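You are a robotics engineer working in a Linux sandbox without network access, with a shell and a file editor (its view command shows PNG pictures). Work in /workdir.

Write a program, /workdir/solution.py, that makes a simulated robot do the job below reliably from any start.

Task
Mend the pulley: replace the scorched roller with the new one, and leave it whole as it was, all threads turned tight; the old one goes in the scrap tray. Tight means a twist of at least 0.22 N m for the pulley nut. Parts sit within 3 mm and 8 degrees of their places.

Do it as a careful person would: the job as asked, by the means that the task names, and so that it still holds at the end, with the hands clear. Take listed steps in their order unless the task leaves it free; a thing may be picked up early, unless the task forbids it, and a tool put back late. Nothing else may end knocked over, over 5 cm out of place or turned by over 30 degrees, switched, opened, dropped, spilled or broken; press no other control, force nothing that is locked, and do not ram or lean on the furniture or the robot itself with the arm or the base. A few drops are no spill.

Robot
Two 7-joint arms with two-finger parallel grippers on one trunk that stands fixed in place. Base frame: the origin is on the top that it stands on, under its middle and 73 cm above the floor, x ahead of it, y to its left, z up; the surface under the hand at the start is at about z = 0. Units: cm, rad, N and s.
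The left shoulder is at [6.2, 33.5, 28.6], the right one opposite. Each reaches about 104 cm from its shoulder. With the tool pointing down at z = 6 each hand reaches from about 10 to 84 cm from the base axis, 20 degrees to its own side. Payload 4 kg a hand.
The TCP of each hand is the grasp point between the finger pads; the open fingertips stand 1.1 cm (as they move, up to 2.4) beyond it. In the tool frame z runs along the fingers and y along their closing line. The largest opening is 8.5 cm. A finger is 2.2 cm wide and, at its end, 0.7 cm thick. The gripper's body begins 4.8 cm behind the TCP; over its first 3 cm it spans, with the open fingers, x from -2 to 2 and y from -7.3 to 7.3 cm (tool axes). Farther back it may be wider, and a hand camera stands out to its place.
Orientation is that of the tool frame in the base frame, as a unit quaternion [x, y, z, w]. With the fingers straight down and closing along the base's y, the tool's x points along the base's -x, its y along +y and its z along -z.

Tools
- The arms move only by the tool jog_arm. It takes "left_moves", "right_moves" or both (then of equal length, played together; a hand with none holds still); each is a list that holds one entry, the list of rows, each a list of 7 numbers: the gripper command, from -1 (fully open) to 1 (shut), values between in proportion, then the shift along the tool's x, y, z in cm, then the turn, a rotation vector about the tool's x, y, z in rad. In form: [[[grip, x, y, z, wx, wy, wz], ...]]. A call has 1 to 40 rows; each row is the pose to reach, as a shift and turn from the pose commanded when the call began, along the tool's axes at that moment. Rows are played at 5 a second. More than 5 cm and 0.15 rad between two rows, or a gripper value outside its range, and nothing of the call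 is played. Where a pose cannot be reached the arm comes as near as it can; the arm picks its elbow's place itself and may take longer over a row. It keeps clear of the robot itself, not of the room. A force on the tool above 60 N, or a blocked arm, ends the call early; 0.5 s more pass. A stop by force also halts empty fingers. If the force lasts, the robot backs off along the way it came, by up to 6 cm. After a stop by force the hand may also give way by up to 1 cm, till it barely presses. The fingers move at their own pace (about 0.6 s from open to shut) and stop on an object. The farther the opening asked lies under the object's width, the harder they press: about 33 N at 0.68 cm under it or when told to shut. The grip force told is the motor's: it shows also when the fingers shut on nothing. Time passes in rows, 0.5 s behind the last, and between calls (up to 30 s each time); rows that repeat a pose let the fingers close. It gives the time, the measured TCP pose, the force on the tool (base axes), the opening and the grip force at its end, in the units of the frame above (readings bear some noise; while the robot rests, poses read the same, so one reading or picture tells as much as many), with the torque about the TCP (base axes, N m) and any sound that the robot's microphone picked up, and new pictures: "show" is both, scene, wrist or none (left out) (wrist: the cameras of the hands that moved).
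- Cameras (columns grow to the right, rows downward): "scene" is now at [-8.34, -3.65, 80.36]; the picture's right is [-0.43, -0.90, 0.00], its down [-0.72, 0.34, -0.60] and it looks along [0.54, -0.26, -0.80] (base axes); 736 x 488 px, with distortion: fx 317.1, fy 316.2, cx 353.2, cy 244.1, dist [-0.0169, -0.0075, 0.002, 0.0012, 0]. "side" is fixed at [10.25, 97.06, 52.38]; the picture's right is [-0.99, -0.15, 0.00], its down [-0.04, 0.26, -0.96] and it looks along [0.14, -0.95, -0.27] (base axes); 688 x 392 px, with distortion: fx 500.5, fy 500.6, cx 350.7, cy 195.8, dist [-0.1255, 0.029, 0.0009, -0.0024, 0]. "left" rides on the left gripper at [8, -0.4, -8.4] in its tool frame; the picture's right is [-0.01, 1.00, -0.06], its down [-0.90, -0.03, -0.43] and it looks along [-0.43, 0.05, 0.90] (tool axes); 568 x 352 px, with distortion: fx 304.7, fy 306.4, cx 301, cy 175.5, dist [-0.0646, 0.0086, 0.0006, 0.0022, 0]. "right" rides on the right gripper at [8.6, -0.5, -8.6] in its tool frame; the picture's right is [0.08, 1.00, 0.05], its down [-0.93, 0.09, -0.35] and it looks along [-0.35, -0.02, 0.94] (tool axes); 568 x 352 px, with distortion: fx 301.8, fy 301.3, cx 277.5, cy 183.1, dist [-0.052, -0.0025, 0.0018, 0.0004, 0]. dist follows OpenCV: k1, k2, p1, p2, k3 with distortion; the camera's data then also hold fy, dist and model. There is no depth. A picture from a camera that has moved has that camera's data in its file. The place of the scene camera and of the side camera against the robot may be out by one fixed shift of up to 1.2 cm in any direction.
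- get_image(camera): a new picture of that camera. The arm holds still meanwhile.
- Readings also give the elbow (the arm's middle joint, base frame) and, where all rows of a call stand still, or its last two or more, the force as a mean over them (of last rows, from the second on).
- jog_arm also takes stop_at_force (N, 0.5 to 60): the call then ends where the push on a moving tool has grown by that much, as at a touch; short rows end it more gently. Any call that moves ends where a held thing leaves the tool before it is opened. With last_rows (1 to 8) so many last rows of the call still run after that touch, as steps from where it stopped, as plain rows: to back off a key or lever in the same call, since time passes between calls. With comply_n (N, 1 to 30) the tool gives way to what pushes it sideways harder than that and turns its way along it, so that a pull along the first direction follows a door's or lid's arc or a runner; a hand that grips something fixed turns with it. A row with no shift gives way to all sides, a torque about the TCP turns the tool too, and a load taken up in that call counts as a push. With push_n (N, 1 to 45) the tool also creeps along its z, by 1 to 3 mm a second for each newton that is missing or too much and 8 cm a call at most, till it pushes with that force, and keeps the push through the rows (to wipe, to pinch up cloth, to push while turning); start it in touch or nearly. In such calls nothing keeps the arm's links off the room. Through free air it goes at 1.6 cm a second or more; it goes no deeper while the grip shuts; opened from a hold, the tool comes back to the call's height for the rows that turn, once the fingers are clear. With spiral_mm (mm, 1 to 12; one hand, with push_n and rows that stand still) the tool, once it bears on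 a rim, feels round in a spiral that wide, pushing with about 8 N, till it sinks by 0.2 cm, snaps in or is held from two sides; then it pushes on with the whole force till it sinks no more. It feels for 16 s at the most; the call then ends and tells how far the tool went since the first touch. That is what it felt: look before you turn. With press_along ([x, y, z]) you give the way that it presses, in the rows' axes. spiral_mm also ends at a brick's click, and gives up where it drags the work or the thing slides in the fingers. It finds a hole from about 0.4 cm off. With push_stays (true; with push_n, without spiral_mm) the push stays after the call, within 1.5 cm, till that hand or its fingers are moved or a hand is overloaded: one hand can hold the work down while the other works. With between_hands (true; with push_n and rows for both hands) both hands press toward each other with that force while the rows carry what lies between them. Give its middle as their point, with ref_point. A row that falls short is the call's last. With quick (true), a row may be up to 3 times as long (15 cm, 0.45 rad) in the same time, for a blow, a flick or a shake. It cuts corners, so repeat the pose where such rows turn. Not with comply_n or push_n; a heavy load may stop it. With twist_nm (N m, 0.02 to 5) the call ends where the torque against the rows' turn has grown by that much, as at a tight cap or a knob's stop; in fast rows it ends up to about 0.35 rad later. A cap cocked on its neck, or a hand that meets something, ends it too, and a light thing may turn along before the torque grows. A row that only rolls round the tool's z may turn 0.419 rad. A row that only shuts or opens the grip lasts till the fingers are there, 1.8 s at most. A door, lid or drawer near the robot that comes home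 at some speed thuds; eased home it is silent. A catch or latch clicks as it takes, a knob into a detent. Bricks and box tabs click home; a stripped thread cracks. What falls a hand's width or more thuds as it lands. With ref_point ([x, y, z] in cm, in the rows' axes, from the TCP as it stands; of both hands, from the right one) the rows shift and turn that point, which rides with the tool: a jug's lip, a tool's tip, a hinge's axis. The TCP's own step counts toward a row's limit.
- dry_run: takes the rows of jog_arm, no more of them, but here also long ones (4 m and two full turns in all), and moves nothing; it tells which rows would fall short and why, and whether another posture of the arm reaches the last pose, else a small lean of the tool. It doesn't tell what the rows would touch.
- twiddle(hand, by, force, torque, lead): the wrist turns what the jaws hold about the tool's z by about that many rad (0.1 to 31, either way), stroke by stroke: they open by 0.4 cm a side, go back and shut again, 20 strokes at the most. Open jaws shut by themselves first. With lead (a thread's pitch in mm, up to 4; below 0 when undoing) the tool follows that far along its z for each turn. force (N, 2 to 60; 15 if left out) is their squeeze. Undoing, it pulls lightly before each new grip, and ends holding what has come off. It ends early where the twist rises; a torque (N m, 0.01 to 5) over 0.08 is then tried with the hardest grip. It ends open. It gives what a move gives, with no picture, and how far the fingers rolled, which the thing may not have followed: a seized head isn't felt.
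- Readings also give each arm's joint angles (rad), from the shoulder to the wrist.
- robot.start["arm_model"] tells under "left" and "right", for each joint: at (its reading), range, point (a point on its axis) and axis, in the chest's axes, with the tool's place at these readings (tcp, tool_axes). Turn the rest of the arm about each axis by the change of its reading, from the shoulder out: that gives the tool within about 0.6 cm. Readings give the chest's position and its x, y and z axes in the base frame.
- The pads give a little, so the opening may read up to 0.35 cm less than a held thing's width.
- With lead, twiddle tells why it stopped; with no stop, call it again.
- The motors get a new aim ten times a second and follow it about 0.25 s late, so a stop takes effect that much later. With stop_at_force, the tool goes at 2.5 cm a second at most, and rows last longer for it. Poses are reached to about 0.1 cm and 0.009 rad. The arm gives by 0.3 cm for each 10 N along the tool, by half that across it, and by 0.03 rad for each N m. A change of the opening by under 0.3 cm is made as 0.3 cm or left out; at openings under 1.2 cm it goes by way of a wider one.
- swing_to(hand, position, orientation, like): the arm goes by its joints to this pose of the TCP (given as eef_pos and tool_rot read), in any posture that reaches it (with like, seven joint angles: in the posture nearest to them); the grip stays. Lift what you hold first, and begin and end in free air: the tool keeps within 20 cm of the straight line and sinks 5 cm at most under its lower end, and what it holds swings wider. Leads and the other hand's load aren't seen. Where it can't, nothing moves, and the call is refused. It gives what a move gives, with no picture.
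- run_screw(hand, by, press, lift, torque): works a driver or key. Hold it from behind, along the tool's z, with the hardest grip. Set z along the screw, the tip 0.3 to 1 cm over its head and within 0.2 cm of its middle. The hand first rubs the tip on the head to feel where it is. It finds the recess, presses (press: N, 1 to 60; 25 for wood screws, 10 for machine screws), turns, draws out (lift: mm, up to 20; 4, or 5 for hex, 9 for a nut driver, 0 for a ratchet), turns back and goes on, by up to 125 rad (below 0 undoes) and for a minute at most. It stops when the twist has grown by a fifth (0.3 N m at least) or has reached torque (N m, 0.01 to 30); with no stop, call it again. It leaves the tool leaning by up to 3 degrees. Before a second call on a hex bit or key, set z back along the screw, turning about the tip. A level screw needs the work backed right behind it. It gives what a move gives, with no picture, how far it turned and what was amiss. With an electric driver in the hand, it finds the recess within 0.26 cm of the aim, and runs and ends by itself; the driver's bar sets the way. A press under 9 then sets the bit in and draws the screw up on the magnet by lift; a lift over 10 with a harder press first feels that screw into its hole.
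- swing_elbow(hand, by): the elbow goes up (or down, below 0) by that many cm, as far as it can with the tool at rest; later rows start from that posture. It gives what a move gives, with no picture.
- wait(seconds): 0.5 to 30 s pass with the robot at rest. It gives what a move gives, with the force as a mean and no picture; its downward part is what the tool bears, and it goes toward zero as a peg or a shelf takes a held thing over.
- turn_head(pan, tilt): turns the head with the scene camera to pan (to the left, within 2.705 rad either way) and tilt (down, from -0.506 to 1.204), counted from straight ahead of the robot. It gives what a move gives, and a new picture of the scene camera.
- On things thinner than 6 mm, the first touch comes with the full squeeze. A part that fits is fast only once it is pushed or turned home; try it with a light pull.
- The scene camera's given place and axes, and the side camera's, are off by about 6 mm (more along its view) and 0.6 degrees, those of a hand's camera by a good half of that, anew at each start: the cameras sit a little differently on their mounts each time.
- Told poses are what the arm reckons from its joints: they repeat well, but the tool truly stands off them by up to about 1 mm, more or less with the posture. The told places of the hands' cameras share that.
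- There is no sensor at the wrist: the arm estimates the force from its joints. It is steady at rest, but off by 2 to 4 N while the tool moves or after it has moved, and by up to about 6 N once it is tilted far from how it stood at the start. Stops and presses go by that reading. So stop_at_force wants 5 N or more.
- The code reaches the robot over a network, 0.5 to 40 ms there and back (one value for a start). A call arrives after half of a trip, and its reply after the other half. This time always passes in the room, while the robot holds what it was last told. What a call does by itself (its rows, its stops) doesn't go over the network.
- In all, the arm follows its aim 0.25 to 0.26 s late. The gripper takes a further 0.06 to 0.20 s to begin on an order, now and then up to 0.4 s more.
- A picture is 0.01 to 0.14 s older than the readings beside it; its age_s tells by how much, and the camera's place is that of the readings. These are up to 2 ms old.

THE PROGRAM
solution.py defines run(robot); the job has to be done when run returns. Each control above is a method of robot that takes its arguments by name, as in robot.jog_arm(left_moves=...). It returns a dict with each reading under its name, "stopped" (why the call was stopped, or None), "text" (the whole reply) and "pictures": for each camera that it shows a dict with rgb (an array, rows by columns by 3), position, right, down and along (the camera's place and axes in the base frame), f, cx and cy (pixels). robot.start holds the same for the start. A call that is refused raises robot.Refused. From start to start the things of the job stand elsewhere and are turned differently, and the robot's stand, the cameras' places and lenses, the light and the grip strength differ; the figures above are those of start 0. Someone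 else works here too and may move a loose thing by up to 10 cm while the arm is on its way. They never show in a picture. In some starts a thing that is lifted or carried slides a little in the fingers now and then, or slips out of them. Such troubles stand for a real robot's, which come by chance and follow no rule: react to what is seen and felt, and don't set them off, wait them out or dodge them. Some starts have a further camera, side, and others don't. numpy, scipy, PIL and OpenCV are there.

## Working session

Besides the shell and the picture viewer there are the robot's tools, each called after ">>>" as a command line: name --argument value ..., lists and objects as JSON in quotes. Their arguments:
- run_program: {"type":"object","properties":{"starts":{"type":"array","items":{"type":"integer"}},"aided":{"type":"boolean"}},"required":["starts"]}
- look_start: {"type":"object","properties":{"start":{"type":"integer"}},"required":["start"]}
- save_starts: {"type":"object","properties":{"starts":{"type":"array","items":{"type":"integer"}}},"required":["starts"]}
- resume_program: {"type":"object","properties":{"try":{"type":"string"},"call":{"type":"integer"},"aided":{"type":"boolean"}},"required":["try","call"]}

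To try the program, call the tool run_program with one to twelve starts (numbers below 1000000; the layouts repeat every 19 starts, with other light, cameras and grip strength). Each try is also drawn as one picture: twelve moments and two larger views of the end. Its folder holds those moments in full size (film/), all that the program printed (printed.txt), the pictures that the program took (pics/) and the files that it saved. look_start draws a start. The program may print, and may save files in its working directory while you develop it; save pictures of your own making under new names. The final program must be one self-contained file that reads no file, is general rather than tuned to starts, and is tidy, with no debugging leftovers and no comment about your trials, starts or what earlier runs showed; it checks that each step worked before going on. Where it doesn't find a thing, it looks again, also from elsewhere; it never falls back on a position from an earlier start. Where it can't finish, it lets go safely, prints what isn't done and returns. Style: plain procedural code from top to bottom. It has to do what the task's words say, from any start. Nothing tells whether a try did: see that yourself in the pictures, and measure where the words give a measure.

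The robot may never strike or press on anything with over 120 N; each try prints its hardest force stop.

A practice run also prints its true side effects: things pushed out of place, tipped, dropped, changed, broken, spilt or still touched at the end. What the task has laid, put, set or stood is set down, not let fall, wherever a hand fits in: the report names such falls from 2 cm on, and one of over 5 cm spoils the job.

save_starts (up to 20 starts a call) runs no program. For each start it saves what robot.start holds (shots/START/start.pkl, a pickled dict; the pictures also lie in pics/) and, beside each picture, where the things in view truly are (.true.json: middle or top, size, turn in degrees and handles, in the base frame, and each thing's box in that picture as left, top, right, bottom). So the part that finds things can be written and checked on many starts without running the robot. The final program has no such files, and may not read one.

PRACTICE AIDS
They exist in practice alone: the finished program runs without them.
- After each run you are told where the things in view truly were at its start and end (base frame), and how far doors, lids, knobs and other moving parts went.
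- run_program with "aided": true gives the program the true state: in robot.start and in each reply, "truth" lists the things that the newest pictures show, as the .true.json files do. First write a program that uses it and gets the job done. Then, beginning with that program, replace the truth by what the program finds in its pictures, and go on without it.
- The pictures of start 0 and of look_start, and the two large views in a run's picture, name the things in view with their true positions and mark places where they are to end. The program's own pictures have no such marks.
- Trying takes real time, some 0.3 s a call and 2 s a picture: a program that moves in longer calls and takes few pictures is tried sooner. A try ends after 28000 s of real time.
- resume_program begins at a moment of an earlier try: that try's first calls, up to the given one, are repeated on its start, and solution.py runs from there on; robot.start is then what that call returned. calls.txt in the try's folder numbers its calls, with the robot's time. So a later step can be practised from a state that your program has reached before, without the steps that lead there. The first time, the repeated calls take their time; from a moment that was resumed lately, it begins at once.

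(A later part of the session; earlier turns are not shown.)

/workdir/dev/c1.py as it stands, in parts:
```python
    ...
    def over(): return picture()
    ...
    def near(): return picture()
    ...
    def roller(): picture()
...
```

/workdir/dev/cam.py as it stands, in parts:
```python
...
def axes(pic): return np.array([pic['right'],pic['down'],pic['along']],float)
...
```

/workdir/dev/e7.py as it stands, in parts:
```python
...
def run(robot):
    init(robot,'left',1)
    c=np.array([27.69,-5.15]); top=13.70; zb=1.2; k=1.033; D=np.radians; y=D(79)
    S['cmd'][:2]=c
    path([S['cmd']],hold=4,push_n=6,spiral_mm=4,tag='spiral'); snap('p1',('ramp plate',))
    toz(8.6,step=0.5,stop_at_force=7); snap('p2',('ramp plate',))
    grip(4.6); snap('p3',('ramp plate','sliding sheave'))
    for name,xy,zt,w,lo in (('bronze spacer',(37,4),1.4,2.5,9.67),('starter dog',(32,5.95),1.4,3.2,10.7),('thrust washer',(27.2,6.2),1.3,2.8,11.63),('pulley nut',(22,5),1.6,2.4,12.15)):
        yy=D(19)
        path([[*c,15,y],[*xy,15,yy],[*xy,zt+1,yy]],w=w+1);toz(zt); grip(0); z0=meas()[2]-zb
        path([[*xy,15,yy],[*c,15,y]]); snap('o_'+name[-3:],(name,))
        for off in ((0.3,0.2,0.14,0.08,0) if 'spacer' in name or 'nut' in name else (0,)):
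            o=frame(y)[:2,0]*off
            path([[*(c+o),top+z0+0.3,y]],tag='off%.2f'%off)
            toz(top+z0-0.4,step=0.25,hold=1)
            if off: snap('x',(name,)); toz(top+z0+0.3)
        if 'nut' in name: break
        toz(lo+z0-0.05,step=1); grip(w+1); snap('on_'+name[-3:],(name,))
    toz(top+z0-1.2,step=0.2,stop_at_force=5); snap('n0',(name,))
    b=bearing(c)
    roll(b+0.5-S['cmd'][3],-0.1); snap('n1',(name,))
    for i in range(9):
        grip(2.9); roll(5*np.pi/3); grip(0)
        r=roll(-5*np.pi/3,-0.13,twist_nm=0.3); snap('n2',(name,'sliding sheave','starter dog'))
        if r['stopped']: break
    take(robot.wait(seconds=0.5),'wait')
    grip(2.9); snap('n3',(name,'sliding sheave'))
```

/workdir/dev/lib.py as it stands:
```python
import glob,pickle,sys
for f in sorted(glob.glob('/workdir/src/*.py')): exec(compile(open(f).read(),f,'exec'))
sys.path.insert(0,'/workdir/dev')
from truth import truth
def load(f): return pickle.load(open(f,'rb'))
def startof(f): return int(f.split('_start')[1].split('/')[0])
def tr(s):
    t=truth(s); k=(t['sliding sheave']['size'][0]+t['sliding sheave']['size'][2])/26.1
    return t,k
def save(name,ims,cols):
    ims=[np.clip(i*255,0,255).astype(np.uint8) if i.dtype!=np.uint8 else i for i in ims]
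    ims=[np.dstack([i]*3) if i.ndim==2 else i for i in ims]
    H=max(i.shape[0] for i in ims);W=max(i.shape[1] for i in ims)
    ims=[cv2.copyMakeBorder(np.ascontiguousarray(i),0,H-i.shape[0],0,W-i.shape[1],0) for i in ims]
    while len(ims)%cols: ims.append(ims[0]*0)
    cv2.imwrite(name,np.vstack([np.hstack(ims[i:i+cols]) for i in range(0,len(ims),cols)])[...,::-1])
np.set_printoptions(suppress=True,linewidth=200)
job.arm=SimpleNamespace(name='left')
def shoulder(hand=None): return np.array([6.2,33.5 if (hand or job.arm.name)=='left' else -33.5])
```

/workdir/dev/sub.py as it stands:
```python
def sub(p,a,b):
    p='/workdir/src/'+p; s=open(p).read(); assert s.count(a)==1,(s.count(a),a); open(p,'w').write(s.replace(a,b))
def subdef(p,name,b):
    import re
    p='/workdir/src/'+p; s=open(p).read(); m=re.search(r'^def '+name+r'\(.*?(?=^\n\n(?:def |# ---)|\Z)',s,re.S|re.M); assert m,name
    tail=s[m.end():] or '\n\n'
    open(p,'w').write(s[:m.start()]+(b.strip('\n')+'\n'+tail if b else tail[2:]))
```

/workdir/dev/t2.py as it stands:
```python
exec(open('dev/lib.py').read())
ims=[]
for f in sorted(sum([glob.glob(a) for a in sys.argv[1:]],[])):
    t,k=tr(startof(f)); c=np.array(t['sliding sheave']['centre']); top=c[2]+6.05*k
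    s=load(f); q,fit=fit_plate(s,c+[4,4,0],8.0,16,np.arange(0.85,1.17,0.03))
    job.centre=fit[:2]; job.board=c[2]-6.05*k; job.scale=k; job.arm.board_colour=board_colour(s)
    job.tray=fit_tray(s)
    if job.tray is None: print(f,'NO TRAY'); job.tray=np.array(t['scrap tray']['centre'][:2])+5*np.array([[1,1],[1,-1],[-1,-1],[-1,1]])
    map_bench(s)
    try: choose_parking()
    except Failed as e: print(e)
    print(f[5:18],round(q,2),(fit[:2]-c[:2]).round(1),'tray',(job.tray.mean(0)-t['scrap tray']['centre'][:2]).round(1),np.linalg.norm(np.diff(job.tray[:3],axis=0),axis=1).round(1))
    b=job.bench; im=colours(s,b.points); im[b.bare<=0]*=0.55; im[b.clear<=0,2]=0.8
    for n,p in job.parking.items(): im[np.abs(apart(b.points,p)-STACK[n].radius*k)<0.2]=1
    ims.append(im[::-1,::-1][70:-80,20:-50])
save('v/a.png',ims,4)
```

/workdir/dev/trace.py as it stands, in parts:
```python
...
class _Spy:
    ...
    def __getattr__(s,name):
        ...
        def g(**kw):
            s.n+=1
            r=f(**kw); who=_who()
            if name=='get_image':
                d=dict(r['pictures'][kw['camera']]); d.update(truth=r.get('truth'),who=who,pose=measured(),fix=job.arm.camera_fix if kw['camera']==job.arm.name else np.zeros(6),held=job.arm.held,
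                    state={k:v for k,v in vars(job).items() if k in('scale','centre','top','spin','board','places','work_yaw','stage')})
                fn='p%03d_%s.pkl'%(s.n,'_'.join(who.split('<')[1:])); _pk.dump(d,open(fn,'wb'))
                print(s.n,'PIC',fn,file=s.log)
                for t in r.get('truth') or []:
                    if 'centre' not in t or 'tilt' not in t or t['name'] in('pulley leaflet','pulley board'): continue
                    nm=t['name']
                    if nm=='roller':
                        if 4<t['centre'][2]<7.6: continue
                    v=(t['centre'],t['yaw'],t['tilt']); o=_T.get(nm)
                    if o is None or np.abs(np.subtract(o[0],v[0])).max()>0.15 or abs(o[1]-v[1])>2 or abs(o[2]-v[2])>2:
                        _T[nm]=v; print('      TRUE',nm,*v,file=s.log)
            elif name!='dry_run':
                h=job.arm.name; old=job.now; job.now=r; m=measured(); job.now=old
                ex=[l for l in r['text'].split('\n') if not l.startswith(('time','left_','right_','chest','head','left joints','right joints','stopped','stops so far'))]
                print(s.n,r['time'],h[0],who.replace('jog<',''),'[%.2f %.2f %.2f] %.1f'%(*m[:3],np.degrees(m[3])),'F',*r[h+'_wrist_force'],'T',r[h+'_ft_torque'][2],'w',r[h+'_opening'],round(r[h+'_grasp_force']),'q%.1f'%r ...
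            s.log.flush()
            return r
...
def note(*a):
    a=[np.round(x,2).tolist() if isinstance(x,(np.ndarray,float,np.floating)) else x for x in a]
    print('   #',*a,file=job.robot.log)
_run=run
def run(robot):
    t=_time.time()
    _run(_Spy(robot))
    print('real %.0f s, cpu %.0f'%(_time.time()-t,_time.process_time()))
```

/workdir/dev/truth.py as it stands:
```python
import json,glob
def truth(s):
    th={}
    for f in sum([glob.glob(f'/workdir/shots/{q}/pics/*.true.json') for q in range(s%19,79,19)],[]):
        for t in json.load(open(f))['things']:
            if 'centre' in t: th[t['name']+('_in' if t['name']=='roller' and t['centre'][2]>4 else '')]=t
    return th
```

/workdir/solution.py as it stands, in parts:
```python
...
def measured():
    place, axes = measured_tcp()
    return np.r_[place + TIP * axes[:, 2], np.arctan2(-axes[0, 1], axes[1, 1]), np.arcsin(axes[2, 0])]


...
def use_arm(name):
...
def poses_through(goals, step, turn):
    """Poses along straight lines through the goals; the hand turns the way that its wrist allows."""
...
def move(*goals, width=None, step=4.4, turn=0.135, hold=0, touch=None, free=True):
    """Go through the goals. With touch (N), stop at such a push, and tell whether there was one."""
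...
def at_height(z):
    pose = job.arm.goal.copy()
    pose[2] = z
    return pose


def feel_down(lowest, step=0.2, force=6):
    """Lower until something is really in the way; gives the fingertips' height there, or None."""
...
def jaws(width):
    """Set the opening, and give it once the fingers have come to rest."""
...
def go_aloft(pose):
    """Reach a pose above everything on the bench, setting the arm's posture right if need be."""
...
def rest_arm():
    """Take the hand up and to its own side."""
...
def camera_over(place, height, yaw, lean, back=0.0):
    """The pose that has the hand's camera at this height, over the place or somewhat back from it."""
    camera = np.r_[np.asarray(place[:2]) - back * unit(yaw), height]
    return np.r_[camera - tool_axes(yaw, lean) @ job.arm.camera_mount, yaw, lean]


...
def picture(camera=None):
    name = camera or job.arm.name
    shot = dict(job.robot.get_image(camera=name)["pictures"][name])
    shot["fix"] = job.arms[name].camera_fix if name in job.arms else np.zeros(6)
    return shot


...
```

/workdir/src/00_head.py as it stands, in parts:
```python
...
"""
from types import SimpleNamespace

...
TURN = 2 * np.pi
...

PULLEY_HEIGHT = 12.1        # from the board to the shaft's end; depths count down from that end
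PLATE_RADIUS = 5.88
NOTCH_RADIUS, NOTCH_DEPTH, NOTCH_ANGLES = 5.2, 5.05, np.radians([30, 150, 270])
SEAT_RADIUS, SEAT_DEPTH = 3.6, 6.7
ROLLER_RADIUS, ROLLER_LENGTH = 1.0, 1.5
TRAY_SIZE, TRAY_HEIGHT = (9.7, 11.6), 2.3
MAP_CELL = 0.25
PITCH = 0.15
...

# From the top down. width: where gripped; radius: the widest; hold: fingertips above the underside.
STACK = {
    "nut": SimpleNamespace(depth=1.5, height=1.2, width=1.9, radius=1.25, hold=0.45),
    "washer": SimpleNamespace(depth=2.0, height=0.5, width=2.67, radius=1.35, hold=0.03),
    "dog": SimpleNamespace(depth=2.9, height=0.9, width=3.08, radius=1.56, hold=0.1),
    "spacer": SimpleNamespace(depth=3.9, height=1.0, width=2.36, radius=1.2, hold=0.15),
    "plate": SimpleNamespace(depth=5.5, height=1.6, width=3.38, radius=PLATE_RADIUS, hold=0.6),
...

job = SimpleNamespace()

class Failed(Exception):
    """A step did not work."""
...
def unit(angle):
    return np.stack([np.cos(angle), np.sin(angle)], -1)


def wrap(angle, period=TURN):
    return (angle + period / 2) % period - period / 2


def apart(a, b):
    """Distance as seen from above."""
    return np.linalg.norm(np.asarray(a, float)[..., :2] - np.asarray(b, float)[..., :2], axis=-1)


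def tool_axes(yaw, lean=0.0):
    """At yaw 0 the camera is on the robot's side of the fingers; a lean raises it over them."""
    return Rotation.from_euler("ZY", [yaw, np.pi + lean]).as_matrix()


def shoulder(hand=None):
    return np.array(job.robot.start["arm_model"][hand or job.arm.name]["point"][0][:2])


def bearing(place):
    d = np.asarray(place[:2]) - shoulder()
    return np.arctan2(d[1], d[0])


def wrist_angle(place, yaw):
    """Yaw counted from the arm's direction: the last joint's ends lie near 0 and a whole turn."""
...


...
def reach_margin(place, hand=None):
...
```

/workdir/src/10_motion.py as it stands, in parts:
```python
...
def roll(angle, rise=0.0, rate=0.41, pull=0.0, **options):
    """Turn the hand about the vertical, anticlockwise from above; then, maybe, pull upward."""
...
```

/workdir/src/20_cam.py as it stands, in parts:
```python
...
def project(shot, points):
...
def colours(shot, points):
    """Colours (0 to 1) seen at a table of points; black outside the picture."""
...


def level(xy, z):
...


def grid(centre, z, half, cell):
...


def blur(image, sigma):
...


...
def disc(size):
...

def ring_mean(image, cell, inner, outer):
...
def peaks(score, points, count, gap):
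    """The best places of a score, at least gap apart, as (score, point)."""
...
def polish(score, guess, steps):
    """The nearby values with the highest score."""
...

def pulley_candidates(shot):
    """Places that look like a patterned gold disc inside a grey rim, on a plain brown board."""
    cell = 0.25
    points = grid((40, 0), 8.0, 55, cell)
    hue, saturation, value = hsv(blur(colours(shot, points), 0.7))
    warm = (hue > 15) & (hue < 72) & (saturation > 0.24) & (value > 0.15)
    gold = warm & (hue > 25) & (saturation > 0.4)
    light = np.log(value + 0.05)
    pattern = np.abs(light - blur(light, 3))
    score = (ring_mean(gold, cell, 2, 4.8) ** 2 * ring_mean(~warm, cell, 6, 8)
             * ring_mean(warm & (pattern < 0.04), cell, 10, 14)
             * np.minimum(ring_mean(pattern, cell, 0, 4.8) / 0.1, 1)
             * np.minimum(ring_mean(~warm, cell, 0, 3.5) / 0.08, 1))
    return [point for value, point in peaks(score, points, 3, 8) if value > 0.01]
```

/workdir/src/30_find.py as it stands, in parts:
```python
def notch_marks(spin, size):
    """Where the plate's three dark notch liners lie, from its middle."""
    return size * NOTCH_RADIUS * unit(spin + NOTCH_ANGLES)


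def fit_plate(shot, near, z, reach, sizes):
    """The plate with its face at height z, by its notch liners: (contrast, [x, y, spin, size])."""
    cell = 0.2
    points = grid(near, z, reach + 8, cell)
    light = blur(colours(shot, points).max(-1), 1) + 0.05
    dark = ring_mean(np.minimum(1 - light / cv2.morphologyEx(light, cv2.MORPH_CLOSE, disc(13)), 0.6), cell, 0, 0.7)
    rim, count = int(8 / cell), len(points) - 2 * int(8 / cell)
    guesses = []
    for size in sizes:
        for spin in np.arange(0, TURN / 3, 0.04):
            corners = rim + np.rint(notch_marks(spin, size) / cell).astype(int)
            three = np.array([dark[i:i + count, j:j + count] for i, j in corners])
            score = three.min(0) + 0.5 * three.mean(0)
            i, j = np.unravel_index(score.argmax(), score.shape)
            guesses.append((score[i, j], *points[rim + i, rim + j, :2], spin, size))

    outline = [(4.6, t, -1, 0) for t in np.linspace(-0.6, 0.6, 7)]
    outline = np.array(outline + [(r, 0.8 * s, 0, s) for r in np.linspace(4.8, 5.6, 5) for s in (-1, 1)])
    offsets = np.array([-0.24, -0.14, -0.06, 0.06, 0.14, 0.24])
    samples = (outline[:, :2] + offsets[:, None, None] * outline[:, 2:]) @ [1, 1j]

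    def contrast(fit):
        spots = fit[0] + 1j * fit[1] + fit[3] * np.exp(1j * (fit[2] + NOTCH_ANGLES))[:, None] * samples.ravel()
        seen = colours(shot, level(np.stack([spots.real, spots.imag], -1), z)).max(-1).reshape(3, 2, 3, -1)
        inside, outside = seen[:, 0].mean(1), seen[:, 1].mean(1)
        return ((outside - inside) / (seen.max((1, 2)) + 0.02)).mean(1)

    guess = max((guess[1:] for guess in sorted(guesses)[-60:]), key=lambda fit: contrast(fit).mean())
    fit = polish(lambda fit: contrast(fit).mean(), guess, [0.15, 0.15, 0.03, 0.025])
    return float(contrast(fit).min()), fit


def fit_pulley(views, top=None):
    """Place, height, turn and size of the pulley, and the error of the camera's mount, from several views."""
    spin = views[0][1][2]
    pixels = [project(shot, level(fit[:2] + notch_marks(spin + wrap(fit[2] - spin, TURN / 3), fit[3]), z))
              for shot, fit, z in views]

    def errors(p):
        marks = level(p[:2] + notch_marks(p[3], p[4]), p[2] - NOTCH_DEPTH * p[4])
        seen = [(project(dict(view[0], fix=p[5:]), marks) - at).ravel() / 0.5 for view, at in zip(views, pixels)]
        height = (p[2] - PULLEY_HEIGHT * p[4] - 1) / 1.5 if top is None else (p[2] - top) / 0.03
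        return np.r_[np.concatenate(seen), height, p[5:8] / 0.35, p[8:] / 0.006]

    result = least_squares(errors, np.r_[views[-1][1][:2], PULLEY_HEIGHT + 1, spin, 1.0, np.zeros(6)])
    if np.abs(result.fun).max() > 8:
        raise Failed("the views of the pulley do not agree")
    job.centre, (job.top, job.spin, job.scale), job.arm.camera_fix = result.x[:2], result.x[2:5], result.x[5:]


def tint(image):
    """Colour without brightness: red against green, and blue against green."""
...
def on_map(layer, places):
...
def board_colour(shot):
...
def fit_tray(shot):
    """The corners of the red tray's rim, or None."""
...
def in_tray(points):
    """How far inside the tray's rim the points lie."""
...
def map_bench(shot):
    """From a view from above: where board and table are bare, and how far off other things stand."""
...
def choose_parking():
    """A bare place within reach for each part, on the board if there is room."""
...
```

View /workdir/v/a.png

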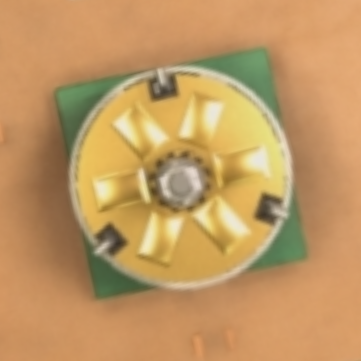

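```bash
cd /workdir && python - <<'E'
exec(open('/workdir/dev/sub.py').read())
F='30_find.py'
subdef(F,'notch_marks','''
def at_notches(spin, size, spots=(NOTCH_RADIUS,)):
    """The same spots (outward + 1j * sideways) at each of the plate's three notches, from its middle."""
    turned = size * np.outer(np.exp(1j * (spin + NOTCH_ANGLES)), spots)
    return np.stack([turned.real, turned.imag], -1)
''')
subdef(F,'fit_plate','''
def fit_plate(shot, near, z, reach, sizes):
    """The plate with its face at height z, by its dark notch liners: (contrast, [x, y, spin, size])."""
    cell, rim = 0.2, 40
    points = grid(near, z, reach + rim * cell, cell)
    light = np.log(blur(colours(shot, points).max(-1), 1) + 0.05)
    count, guesses = len(points) - 2 * rim, []
    for size in sizes:
        for spin in np.arange(0, TURN / 3, 0.04):
            spots = at_notches(spin, size, [4.15, 5.1 - 1.25j, 5.1 + 1.25j, 4.85, 5.1 - 0.5j, 5.1 + 0.5j])
            seen = np.array([[light[i:i + count, j:j + count] for i, j in notch]
                             for notch in rim + np.rint(spots / cell).astype(int)])
            steps = np.minimum(seen[:, :3] - seen[:, 3:], 0.8)
            score = steps.min((0, 1)) + steps.mean((0, 1))
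            i, j = np.unravel_index(score.argmax(), score.shape)
            guesses.append((score[i, j], *points[rim + i, rim + j, :2], spin, size))

    offsets = np.array([[-0.24], [-0.14], [-0.06], [0.06], [0.14], [0.24]])
    side = np.linspace(4.8, 5.6, 5) + 1j * (0.8 + offsets)
    outline = np.hstack([4.6 - offsets + 1j * np.linspace(-0.6, 0.6, 7), side, side.conj()])

    def contrast(fit):
        seen = colours(shot, level(fit[:2] + at_notches(*fit[2:], outline), z)).max(-1).reshape(3, 2, 3, -1)
        return ((seen[:, 1].mean(1) - seen[:, 0].mean(1)) / (seen.max((1, 2)) + 0.02)).mean(1)

    guess = max((guess[1:] for guess in sorted(guesses)[-30:]), key=lambda fit: contrast(fit).mean())
    fit = polish(lambda fit: contrast(fit).mean(), guess, [0.15, 0.15, 0.03, 0.025])
    return float(contrast(fit).min()), fit
''')
sub(F,'fit[:2] + notch_marks(','fit[:2] + at_notches(')
sub(F,'p[:2] + notch_marks(','p[:2] + at_notches(')
E
time python dev/t2.py 'runs/01[34]*/p*over.pkl'; python - <<'E'
exec(open('/workdir/dev/lib.py').read())
import time; Q=[]
for s in range(0,79):
    S=load(f'shots/{s}/start.pkl')['pictures']['scene']; c=truth(s)['sliding sheave']['centre']; t=time.time()
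    q,fit=fit_plate(S,(38,0),8.0,38,(0.88,0.96,1.04,1.12)); Q.append(q)
    if apart(fit,c)>3: print(s,round(q,2),(fit[:2]-c[:2]).round(1),time.time()-t,[apart(x,c).round(1) for x in pulley_candidates(S)])
print(np.sort(Q).round(2))
E
```

```text
013_start13/p 0.49 [ 0.1 -0.2] tray [-0.2 -0.2] [12.4  9.6]
013_start2/p0 0.45 [-0.2 -0.2] tray [-0.5  0. ] [11.7  9.6]
013_start4/p0 0.44 [-0.6 -0.5] tray [-0.7  0.3] [11.8  9.5]
013_start8/p0 0.5 [ 0.4 -0.1] tray [ 0.3 -0.2] [10.3 11.9]
014_start20/p 0.41 [-0.1  0. ] tray [-0.1  0.7] [10.4 11.4]
014_start22/p 0.45 [ 0.6 -0.3] tray [0.2 0. ] [11.5  9.8]
014_start24/p 0.42 [-0.4 -0.2] tray [-0.5  0. ] [12.   9.4]
014_start25/p 0.46 [-0.2 -0.1] tray [-0.2 -0.1] [12.5  9.9]
014_start26/p 0.45 [-0.2 -0. ] tray [-0.3  0.4] [11.5 10. ]
014_start28/p 0.42 [ 0.1 -0.3] tray [ 0.1 -0. ] [ 9.9 12. ]
014_start29/p 0.42 [-0.2 -0.2] tray [-0.4  0.4] [ 9.8 11.8]
014_start30/p 0.45 [ 0.3 -0.2] tray [0.1 0.4] [ 9.  12.2]
58 0.36 [-2.2 -2.1] 0.5120196342468262 [np.float64(3.1), np.float64(15.2), np.float64(16.0)]
[0.26 0.27 0.27 0.27 0.28 0.28 0.28 0.29 0.29 0.29 0.29 0.3  0.3  0.3  0.3  0.3  0.3  0.3  0.31 0.31 0.31 0.32 0.32 0.32 0.32 0.32 0.33 0.33 0.33 0.33 0.33 0.33 0.33 0.33 0.34 0.34 0.34 0.34 0.34
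 0.34 0.34 0.34 0.34 0.35 0.35 0.36 0.36 0.36 0.36 0.36 0.37 0.37 0.37 0.37 0.37 0.38 0.38 0.38 0.38 0.38 0.38 0.38 0.38 0.38 0.38 0.39 0.39 0.39 0.39 0.39 0.39 0.39 0.4  0.4  0.41 0.41 0.42 0.44
 0.44]
real	0m5.982s
user	0m5.439s
sys	0m0.295s
```

```bash
cd /workdir && python - <<'E'
exec(open('/workdir/dev/sub.py').read())
subdef('20_cam.py','hsv','')
p='/workdir/src/20_cam.py'; s=open(p).read(); open(p,'w').write(s[:s.index('def pulley_candidates')])
E
cat > src/40_parts.py <<'E'
def roller_likeness(image, name):
    """How orange, or for the old roller how dark, the colours are against the board."""
    board = job.arm.board_colour
    if name == "old roller":
        return np.clip(1 - image.max(-1) / (0.75 * board.max()), 0, 0.5)
    red, green, blue = np.moveaxis(image, -1, 0)
    yellowness = (green - blue) / np.maximum(red - blue, 0.02)
    return np.clip((tint(image) - tint(board)) @ [1, -0.5], 0, 0.6) * np.clip((yellowness - 0.18) / 0.1, 0, 1)


def roller_outline(shot, middle, axis):
    """Evenly spaced pixels on a roller's outline, and the outward directions there."""
    across = np.cross(axis, [0.6, 0, 0.8])
    across /= np.linalg.norm(across)
    rim = ROLLER_RADIUS * unit(np.linspace(0, TURN, 32, endpoint=False)) @ [across, np.cross(axis, across)]
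    ends = [middle + job.scale * (rim + end * ROLLER_LENGTH * axis) for end in (-0.5, 0.5)]
    corners = cv2.convexHull(project(shot, np.vstack(ends)).astype(np.float32))[:, 0] @ [1, 1j]
    corners = np.r_[corners, corners[0]]
    way = np.r_[0, np.cumsum(np.abs(np.diff(corners)))]
    pixels = np.interp(np.linspace(0, way[-1], 96, endpoint=False), way, corners)
    outward = -1j * (np.roll(pixels, -1) - np.roll(pixels, 1))
    return pixels, outward / np.abs(outward)


def fit_roller(shot, name, near):
    """A roller close to a point: how well it fits, its middle, whether it stands, and its axis' direction."""
    likeness = blur(roller_likeness(blur(shot["rgb"], 0.7) / 255, name), 0.5)
    offsets = shot["f"] / np.linalg.norm(near - shot["position"]) * np.array([[-0.2], [-0.08], [0.08], [0.2]])

    def contrast(fit):
        axis = np.r_[unit(fit[2]), 0] if len(fit) > 2 else np.array([0, 0, 1.0])
        pixels, outward = roller_outline(shot, np.r_[fit[:2], near[2]], axis)
        spots = pixels + offsets * outward
        seen = ndimage.map_coordinates(likeness, [spots.imag, spots.real], order=1, mode="nearest")
        return np.mean((seen[:2].mean(0) - seen[2:].mean(0)) / (seen.max(0) + 0.1))

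    fits = [polish(contrast, [*near[:2], yaw], [0.2, 0.2, 0.3]) for yaw in np.arange(0, np.pi, np.pi / 5)]
    fit = max(fits + [polish(contrast, near[:2], [0.2, 0.2])], key=contrast)
    return SimpleNamespace(score=contrast(fit), place=np.r_[fit[:2], near[2]], stands=len(fit) == 2, yaw=fit[-1])


def roller_candidates(shot, name, near, reach):
    cell = 0.15
    points = grid(near, near[2], reach + 2.5, cell)
    likeness = roller_likeness(blur(colours(shot, points), 0.7), name).astype(np.float32)
    narrow = likeness - cv2.morphologyEx(likeness, cv2.MORPH_OPEN, disc(23))
    score = ring_mean(narrow, cell, 0, 0.9) - ring_mean(narrow, cell, 1.5, 2.2)
    return [point for value, point in peaks(score * unclaimed(points, name), points, 3, 2) if value > 0.06]


def unclaimed(points, name):
    """Leaves out the places where the other loose parts are known to lie."""
    free = np.ones(points.shape[:-1], bool)
    for other, place in job.places.items():
        if other != name and other not in job.astray:
            free &= apart(points, place) > (STACK[other].radius if other in STACK else ROLLER_RADIUS) * job.scale + 0.4
    return free


E
cat > dev/t3.py <<'E'
exec(open('dev/lib.py').read())
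import time
job.places={}; job.astray=set()
for d in sorted(glob.glob('runs/01[34]_start*')):
    t,k=tr(startof(d+'/')); c=np.array(t['sliding sheave']['centre']); top=c[2]+6.05*k
    S=[load(f) for f in sorted(glob.glob(d+'/p*over.pkl')+glob.glob(d+'/p*near.pkl'))]
    try: fit_pulley([(s,fit_plate(s,c,8.0,2.5,np.arange(0.8,1.2,0.04))[1],8.0) for s in S],top)
    except Failed: job.arm.camera_fix=np.zeros(6); job.centre=c[:2]
    job.scale=k; job.board=top-12.1*k; job.arm.board_colour=board_colour(S[0]); o=d[-7:]
    for s in [S[0]]+[load(f) for f in sorted(glob.glob(d+'/p*roller.pkl'))]:
        s['fix']=job.arm.camera_fix; r=[x for x in s['truth'] if x['name']=='roller' and x['centre'][2]<4][0]; t0=time.time()
        F=sorted([fit_roller(s,'new roller',p) for p in roller_candidates(s,'new roller',np.r_[job.centre,job.board+k],30)],key=lambda f:-f.score); f=F[0]
        o+=' | %s %s %s'%(np.round([g.score for g in F],2),(f.place-r['centre'])[:2].round(1),'S' if f.stands else round(wrap(np.degrees(f.yaw)-r['yaw']-90,180)))
    print(o,'%.1f'%(time.time()-t0))
E
python dev/t3.py
```

```text
start13 | [0.43 0.34 0.27] [-0.1 -0.2] S | [0.59 0.28 0.28] [-0.  -0.1] 0 | [0.73 0.22 0.19] [-0.  0.] -2 0.4
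_start2 | [0.47 0.3  0.23] [-0.1 -0.1] -3 | [0.58 0.33 0.24] [-0.1 -0. ] 1 | [0.65 0.21 0.16] [-0.1  0. ] 1 0.4
_start4 | [0.23 0.23 0.2 ] [ 6.1 -3.7] 58 | [0.54 0.33 0.32] [0.  0.1] S | [0.66 0.32 0.14] [-0.  -0.1] S 0.4
_start8 | [0.42 0.27 0.22] [-0. -0.] S | [0.48 0.28 0.27] [-0.  0.] S | [0.62 0.4  0.25] [0.  0.2] -1 0.4
start20 | [0.2  0.19 0.16] [-0.2  1.5] 2 | [0.38 0.23 0.22] [ 0.2 -0.5] -87 | [0.55] [0.  0.1] 3 0.1
start22 | [0.49 0.21 0.17] [-0.   0.1] S | [0.57 0.21 0.21] [0.  0.1] 0 | [0.73 0.36 0.18] [0.  0.1] 0 0.4
start24 | [0.43 0.23 0.2 ] [-0.2 -0. ] S | [0.47 0.21 0.19] [-0.  0.] S | [0.63 0.27 0.15] [-0.1  0.1] 2 0.4
start25 | [0.43 0.26 0.18] [ 0.2 -0.1] S | [0.58 0.32 0.26] [ 0.1 -0.1] 1 | [0.7  0.37 0.18] [0. 0.] 1 0.4
start26 | [0.44 0.26 0.18] [-0.  -0.1] 1 | [0.57 0.26 0.22] [-0.  -0.1] 2 | [0.7  0.25 0.21] [0. 0.] 1 0.4
start28 | [0.44 0.31 0.24] [-0.1 -0.2] 1 | [0.55 0.27 0.25] [-0.   0.1] 1 | [0.7] [0.  0.2] 1 0.2
start29 | [0.35 0.24 0.21] [ 0. -0.] -3 | [0.49 0.21 0.15] [ 0. -0.] -1 | [0.68 0.4  0.26] [0.  0.1] -1 0.4
start30 | [0.41 0.22 0.2 ] [-0.1 -0.1] 0 | [0.56 0.27 0.19] [0.  0.1] 0 | [0.7  0.27 0.12] [-0.   0.1] -1 0.4
```

```bash
cd /workdir && cat >> src/40_parts.py <<'E'
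def fit_ring(shot, name, near, reach):
    """A small part of the stack that lies flat at the height of near, by its round edges: (score, place)."""
    cell, rim = 0.1, 20
    points = grid(near, near[2], reach + rim * cell, cell)
    count, scores = len(points) - 2 * rim, []
    for radius, height, softness in STACK[name].edges:
        image = blur(np.log(colours(shot, points + [0, 0, height * job.scale]) + 0.08), softness)
        slope = np.stack(np.gradient(image, axis=(0, 1)), -1) * softness
        strength = np.linalg.norm(slope, axis=(-2, -1)) + 0.03
        score = np.zeros((count, count))
        for way in unit(np.linspace(0, np.pi, 16, endpoint=False)):
            facing = np.linalg.norm(slope @ way, axis=-1) - np.linalg.norm(slope @ [-way[1], way[0]], axis=-1)
            for i, j in rim + np.rint(np.outer([-1, 1], way) * radius * job.scale / cell).astype(int):
                score += (facing / strength)[i:i + count, j:j + count] / 32
        scores.append(score)
    points = points[rim:-rim, rim:-rim]
    return peaks((np.mean(scores, 0) + np.min(scores, 0)) / 2 * unclaimed(points, name), points, 1, 1)[0]


E
python - <<'E'
exec(open('/workdir/dev/sub.py').read())
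p='/workdir/src/00_head.py'; s=open(p).read()
a=s.index('# From the top down'); b=s.index('job = Simple')
s=s[:a]+'''# From the top down. depth: of the underside; width: where gripped; radius: the widest; hold: the fingertips'
# height over the underside; edges: radius, height and softness of the circles by which it is known.
Part = namedtuple("Part", "depth height width radius hold edges")
STACK = {
    "nut": Part(1.5, 1.2, 1.9, 1.25, 0.42, [(0.58, 1.2, 1.0), (1.25, 0.15, 1.0)]),
    "washer": Part(2.0, 0.5, 2.67, 1.35, 0.03, [(0.7, 0.5, 1.0), (1.35, 0.4, 1.0)]),
    "dog": Part(2.9, 0.9, 3.08, 1.56, 0.1, [(0.68, 0.8, 1.0), (1.48, 0.7, 2.0)]),
    "spacer": Part(3.9, 1.0, 2.36, 1.2, 0.15, [(0.7, 0.9, 1.0), (1.2, 0.8, 1.0)]),
    "plate": Part(5.5, 1.6, 3.38, 5.88, 0.6, []),
}

'''+s[b:]
s=s.replace("from types","from collections import namedtuple\nfrom types").replace("PLATE_RADIUS = 5.88\n","")
open(p,'w').write(s)
exec(open('/workdir/dev/lib.py').read())
import time
job.places={}; job.astray=set(); job.scale=1.033
N={'nut':'pulley nut','washer':'thrust washer','dog':'starter dog','spacer':'bronze spacer'}
for f in sorted(glob.glob('runs/006_start0/open*.pkl')):
    s=load(f); o=f[-10:]; t0=time.time()
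    for n in N:
        q,p=fit_ring(s,n,np.array([28,7,1.2]),12); o+=' | %s %.2f %s'%(n,q,p[:2].round(1))
        q,p=fit_ring(s,n,np.array([28,-12,1.2]),12); o+=' (%.2f)'%q
    print(o,'%.1f'%(time.time()-t0))
E
grep -n "park\|PARK" dev/e4.py | head
```

```text
/open1.pkl | nut 0.62 [26.8  5.9] (0.41) | washer 0.85 [26.9  6. ] (0.46) | dog 0.71 [26.8  6. ] (0.46) | spacer 0.84 [26.8  5.9] (0.42) 2.3
open11.pkl | nut 0.62 [36.6  3.6] (0.42) | washer 0.83 [27.   5.9] (0.42) | dog 0.75 [26.9  5.8] (0.43) | spacer 0.84 [26.9  5.7] (0.41) 2.2
/open2.pkl | nut 0.61 [21.7  4.9] (0.38) | washer 0.84 [26.8  6.1] (0.40) | dog 0.81 [26.8  6. ] (0.43) | spacer 0.84 [26.8  5.9] (0.44) 2.2
open71.pkl | nut 0.59 [36.4  3.9] (0.35) | washer 0.66 [36.7  3.9] (0.39) | dog 0.70 [36.5  3.9] (0.40) | spacer 0.72 [36.6  4. ] (0.42) 2.2
```

```bash
cd /workdir && cat > src/50_look.py <<'E'
# ---------------------------------------------------------------- choosing poses and looking

def floor_at(place):
    """The height of what a small thing would lie on there."""
    offset = np.asarray(place[:2]) - job.centre
    if np.linalg.norm(offset) < SHEAVE_RADIUS * job.scale:
        return job.top - job.scale * (SEAT_DEPTH if "plate" in job.places else NOTCH_DEPTH)
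    if np.abs(unit(job.spin + np.array([0, TURN / 4])) @ offset).max() < FOOT_HALF * job.scale:
        return job.board + FOOT_HEIGHT * job.scale
    if in_tray(place) > 0:
        return job.board + TRAY_FLOOR
    return job.board - (0 if on_map(job.bench.board, place) else BOARD_THICKNESS)


def crowding(pose):
    """A cost that grows as the hand comes near things, or the arm near its limits."""
    spots, radii = pose[:3] + HAND[:, :3] @ tool_axes(*pose[3:]).T, HAND[:, 3]
    away = apart(spots, job.centre)
    cost = 0.3 * np.sum(np.maximum(radii + 1 - on_map(job.bench.clear, spots), 0)[spots[:, 2] - radii < 26] ** 2)
    for beside, top in ((away - SHEAVE_RADIUS * job.scale, job.top - POST_DEPTH * job.scale),
                        (away - 1.6, job.top), (-np.abs(in_tray(spots)) * -1, job.board + TRAY_HEIGHT)):
        gaps = np.hypot(np.maximum(beside, 0), np.maximum(spots[:, 2] - top, 0)) - radii
        cost += 10 * np.sum(np.maximum(1 - gaps, 0) ** 2)
    wrist = pose[:3] - 25 * tool_axes(*pose[3:])[:, 2]
    cost += min(reach_margin(wrist), 0) ** 2
    cost += 20 * max(abs(wrist_angle(pose, pose[3]) - np.pi) - 2.1, 0) ** 2
    return cost


def best_pose(poses):
    now = wrist_angle(job.arm.goal, job.arm.goal[3])
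    return min(poses, key=lambda pose: crowding(pose) + 0.3 * abs(wrist_angle(pose, pose[3]) - now) + abs(pose[4]))


def travel(pose, **options):
    """Go to a pose by way of a height that clears the pulley."""
    pose = np.r_[pose, 0.0][:5]
    here, height = job.arm.goal, job.top + 3
    over = [at_height(height)] if here[2] < height - 0.6 else []
    over += [np.r_[pose[:2], height, pose[3:]]] if pose[2] < height - 0.6 else []
    move(*[goal for goal in over for _ in range(2)], pose, **options)


def look_down(place, height=0.0):
    """A picture from over a place, with the fingers higher than the pulley."""
    height += job.top + 15
    travel(best_pose([camera_over(place, height, yaw, 0.25, 2) for yaw in ANY_YAW]))
    return picture()


def look_close(place, yaws=ANY_YAW):
    """A picture with the fingers just above a place."""
    pose = best_pose([np.r_[place[:2], place[2] + 4.5, yaw, lean] for yaw in yaws for lean in (0, 0.2, 0.4)])
    go_near(pose)
    return picture()


def go_near(pose, **options):
    """Go straight to a pose close by if that way is free, else by way of the safe height."""
    way = poses_through([pose], 2, 0.3)
    if apart(pose, job.arm.goal) < 3 and max(map(crowding, way)) < max(crowding(way[0]), crowding(way[-1])) + 1:
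        move(pose, **options)
    else:
        travel(pose, **options)


def find_pulley():
    """Choose the hand, and get a view from above with the pulley in its middle."""
    contrast, fit = fit_plate(job.robot.start["pictures"]["scene"], (38, 0), PLATE_GUESS, 38, SIZES)
    hand = "left" if reach_margin(fit, "left") > 2 or contrast < 0.2 else "right"
    use_arm("right" if hand == "left" else "left")
    rest_arm()
    use_arm(hand)
    places = [fit[:2]] * (contrast > 0.2) + [shoulder() + 42 * unit(-np.sign(shoulder()[1]) * a) for a in (0.9, 0.4, 1.2)]
    for _ in range(8):
        place = places.pop(0)
        side = np.sign(shoulder()[1])
        go_aloft(camera_over(place, 48, side * max(0, side * bearing(place) + 0.7), 0.25, 4))
        shot = picture()
        contrast, fit = fit_plate(shot, place, PLATE_GUESS, 24, SIZES)
        if contrast > 0.28 and apart(fit, place) < 6:
            return shot, fit, PLATE_GUESS
        places = [fit[:2]] * (contrast > 0.28) + places + [place]
    raise Failed("the pulley is not to be seen")


def survey():
    """Measure the pulley by sight and touch; find the tray and room to lay the parts down."""
    views = [find_pulley()]
    place = views[0][1][:2]
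    for turn in (np.pi + WORK_ANGLE, WORK_ANGLE):
        move([*place, 18.0, bearing(place) + turn])
        shot = picture()
        contrast, fit = fit_plate(shot, place, PLATE_GUESS, 3, SIZES)
        if contrast < 0.28:
            raise Failed("the pulley is not where it was")
        views.append((shot, fit, PLATE_GUESS))
    fit_pulley(views)

    move([*job.centre, job.top + 2.5, work_yaw()], width=0.0, hold=3)
    move(at_height(job.top + 1.0))
    top = feel_down(job.top - 1.5)
    if top is None:
        raise Failed("the shaft is not where it was seen")
    move(at_height(top + 1))
    fit_pulley(views, top)
    job.board = job.top - PULLEY_HEIGHT * job.scale

    overview = dict(views[0][0], fix=job.arm.camera_fix)
    job.arm.board_colour = board_colour(overview)
    job.tray = fit_tray(overview)
    if job.tray is None:
        raise Failed("the scrap tray is not to be seen")
    map_bench(overview)
    choose_parking()
    job.overview = overview
    note("survey", job.centre, job.top, np.degrees(job.spin), job.scale, job.arm.camera_fix[:3], *job.parking.values())


def work_yaw():
    return bearing(job.centre) + WORK_ANGLE


E
cat > src/60_steps.py <<'E'
# ---------------------------------------------------------------- handling

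def grip(name, narrowest, widest=None):
    """Shut the fingers; they have to stop at the thing's width."""
    width = jaws(0.0)
    if not narrowest * job.scale - 0.22 < width < (widest or narrowest) * job.scale + 0.2:
        jaws(width + 0.45)
        raise Failed(f"the fingers did not close on the {name}")
    job.arm.held, job.arm.held_width = name, width
    return width


def let_go(width):
    job.arm.held = None
    jaws(width)


def grip_part(name):
    part = STACK[name]
    return grip(name, part.width, part.width * 1.155 if name == "nut" else None)


def open_for(name):
    return STACK[name].width * job.scale + 1.4


def seat_height(name):
    """The fingertips' height when they hold a part that sits in its place."""
    return job.top - (STACK[name].depth - STACK[name].hold) * job.scale


def set_down(pose, width):
    """Carry the held thing to a pose, lower it till it rests, and let go."""
    name = job.arm.held
    travel(pose + [0, 0, 0.9, 0, 0])
    height = feel_down(pose[2] - 2.0)
    if height is None:
        raise Failed(f"there is nothing to set the {name} on")
    move(at_height(height + 0.03), free=False)
    job.places[name] = np.r_[pose[:2], height]
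    let_go(width)


def feel_centre():
    """Closed on something fixed to the pulley, the hand is drawn to its axis along the closing line."""
    pose = measured()
    closing = unit(pose[3] + TURN / 4)
    job.centre = job.centre + closing * (closing @ (pose[:2] - job.centre))


def unscrew():
    """Turn the nut stroke by stroke till a light pull lifts it."""
    first = bearing(job.centre) + np.pi - STROKE / 2
    travel([*job.centre, job.top + 1, first], width=open_for("nut"))
    for stroke in range(16):
        turns = STROKE / TURN
        move([*job.centre, job.top - max(0.82 * job.scale - PITCH * turns * stroke, 0.42 * job.scale), first])
        grip_part("nut")
        feel_centre()
        roll(STROKE, PITCH * turns)
        before = measured()[2]
        move(at_height(before + 0.35), hold=1, free=False)
        if measured()[2] > before + 0.22:
            return
        move(at_height(before), free=False)
        feel_centre()
        let_go(open_for("nut"))
        roll(-STROKE)
    raise Failed("the nut does not come off")


def take_off(name):
    part = STACK[name]
    if name == "nut":
        unscrew()
    else:
        travel([*job.centre, job.top + 1, work_yaw()], width=open_for(name))
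        picture()
        move(at_height(seat_height(name)))
        grip_part(name)
        feel_centre()
    move(at_height(job.top + 1.5), step=1.0, free=False)
    picture()
    place = job.parking[name]
    set_down(best_pose([np.r_[place, floor_at(place) + part.hold * job.scale, yaw, 0] for yaw in ANY_YAW]), open_for(name))
    picture()


E
cat > src/90_run.py <<'E'
def run(robot):
    vars(job).update(robot=robot, now=robot.start, arms={}, places={}, astray=set())
    survey()
    take_off("nut")
E
python - <<'E'
exec(open('/workdir/dev/sub.py').read())
sub('00_head.py','TRAY_SIZE, TRAY_HEIGHT = (9.7, 11.6), 2.3\n','''SHEAVE_RADIUS, POST_DEPTH = 6.25, 4.5
FOOT_HALF, FOOT_HEIGHT = 7.0, 1.2
TRAY_SIZE, TRAY_HEIGHT, TRAY_FLOOR = (9.7, 11.6), 2.3, 0.4
BOARD_THICKNESS = 1.2
PLATE_GUESS, SIZES = 8.0, np.arange(0.82, 1.22, 0.05)     # the plate's height and sizes to try before measuring
''')
sub('00_head.py','\nPULLEY_HEIGHT','''WORK_ANGLE = TURN / 4       # the wrist's angle for work on the shaft
STROKE = TURN * 2 / 3
ANY_YAW = np.arange(0, TURN, TURN / 24)

# Spheres (x, y, z, radius) that stand for the hand and its camera, from the fingertips in the tool's axes.
HAND = np.array([(0, 2, -2.5, 1.2), (0, -2, -2.5, 1.2), (0, 3.8, -6, 1.7), (0, -3.8, -6, 1.7), (0, 5, -9, 1.8),
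                 (0, -5, -9, 1.8), (0, 0, -13, 4.2), (0, 0, -20, 5), (0, 0, -28, 5.5), (8.3, 0, -12, 3.2)])

PULLEY_HEIGHT''')
sub('50_look.py','-np.abs(in_tray(spots)) * -1','np.abs(in_tray(spots))')
p='/workdir/dev/trace.py'; s=open(p).read()
s=s.replace("""'q%.1f'%r[h+'_joint angles'][4]""","""'q%.1f %.1f %.1f e%.0f'%(*r[h+'_joint angles'][2::2],r[h+'_elbow'][2])""")
s=s.replace("state={k:v for k,v in vars(job).items() if k in('scale','centre','top','spin','board','places','work_yaw','stage')})","state={k:v for k,v in vars(job).items() if k not in('robot','now','bench','overview')})")
s=s.replace("    _run(_Spy(robot))\n","    try: _run(_Spy(robot))\n    finally: _pk.dump({k:v for k,v in vars(job).items() if k not in('robot','now')},open('job.pkl','wb'))\n")
open(p,'w').write(s)
E
cat > build.sh <<'E'
#!/bin/bash
cd /workdir; cat src/*.py dev/trace.py > solution.py; python -m pyflakes solution.py 2>/dev/null || python -m py_compile solution.py
E
chmod +x build.sh; ./build.sh
```

```text
(no output)
```

>>> run_program --starts '[24]' --aided true

```text
start 24: the program ran to its end; ended at 126 s after 74 calls; force stops 0; side effects: the hand isn't clear of va nut; picture: runs/015_start24/film.png
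truly, at the start (base frame, cm): roller middle [37.7, -4.8, 6.0], turned 42.0 degrees; roller middle [34.2, -3.7, 6.0], turned 102.0 degrees; roller middle [28.5, -24.2, 1.6], turned 101.0 degrees; ramp plate middle [34.9, -7.2, 8.0], turned -78.0 degrees; starter dog middle [35.0, -7.2, 10.3], turned -78.0 degrees; bronze spacer middle [35.0, -7.2, 9.3], turned -78.0 degrees; thrust washer middle [35.0, -7.2, 11.0], turned -78.0 degrees; pulley nut middle [35.0, -7.2, 11.8], turned -78.0 degrees; scrap tray top [38.9, -22.5, 1.0], turned 117.0 degrees; welding rod box middle [35.4, -45.1, 8.1], turned 179.0 degrees; pulley leaflet middle [59.4, -8.5, 12.5], turned -95.0 degrees; sliding sheave middle [35.0, -7.2, 6.7], turned -78.0 degrees; heat paint can middle [62.2, 24.7, 9.6], turned 46.0 degrees; pulley board middle [33.5, -7.5, 0.1], turned -96.0 degrees; scrap tray middle [38.9, -22.5, 1.7], turned 117.0 degrees
truly, at the end (base frame, cm): roller middle [37.6, -4.8, 6.0], turned 42.0 degrees; roller middle [34.2, -3.7, 6.0], turned 102.0 degrees; roller middle [28.5, -24.3, 1.6], turned 101.0 degrees; ramp plate middle [34.9, -7.3, 8.0], turned -78.0 degrees; starter dog middle [34.9, -7.2, 10.3], turned -78.0 degrees; bronze spacer middle [34.9, -7.2, 9.3], turned -78.0 degrees; thrust washer middle [34.9, -7.2, 11.0], turned -78.0 degrees; pulley nut middle [41.8, 4.8, 1.2], turned 75.0 degrees; scrap tray top [38.9, -22.5, 1.0], turned 117.0 degrees; sliding sheave middle [34.9, -7.2, 6.7], turned -78.0 degrees; pulley board middle [33.5, -7.5, 0.1], turned -96.0 degrees; pulley leaflet middle [59.4, -8.5, 12.5], turned -95.0 degrees; scrap tray middle [38.9, -22.5, 1.7], turned 117.0 degrees; heat paint can middle [62.2, 24.7, 9.6], turned 46.0 degrees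; welding rod box middle [35.4, -45.1, 8.1], turned 179.0 degrees; yellow t-shirt middle [40.2, 40.6, 2.9], its own corners (two of the hem, then the upper outer ends) [[32.3, 41.9, -0.5], [40.0, 42.9, -0.5], [40.8, 30.6, -0.5], [35.0, 48.5, -0.3]], the middle of its top edge [48.8, 34.3, -0.5], 17% lying open
real 199 s, cpu 2
```

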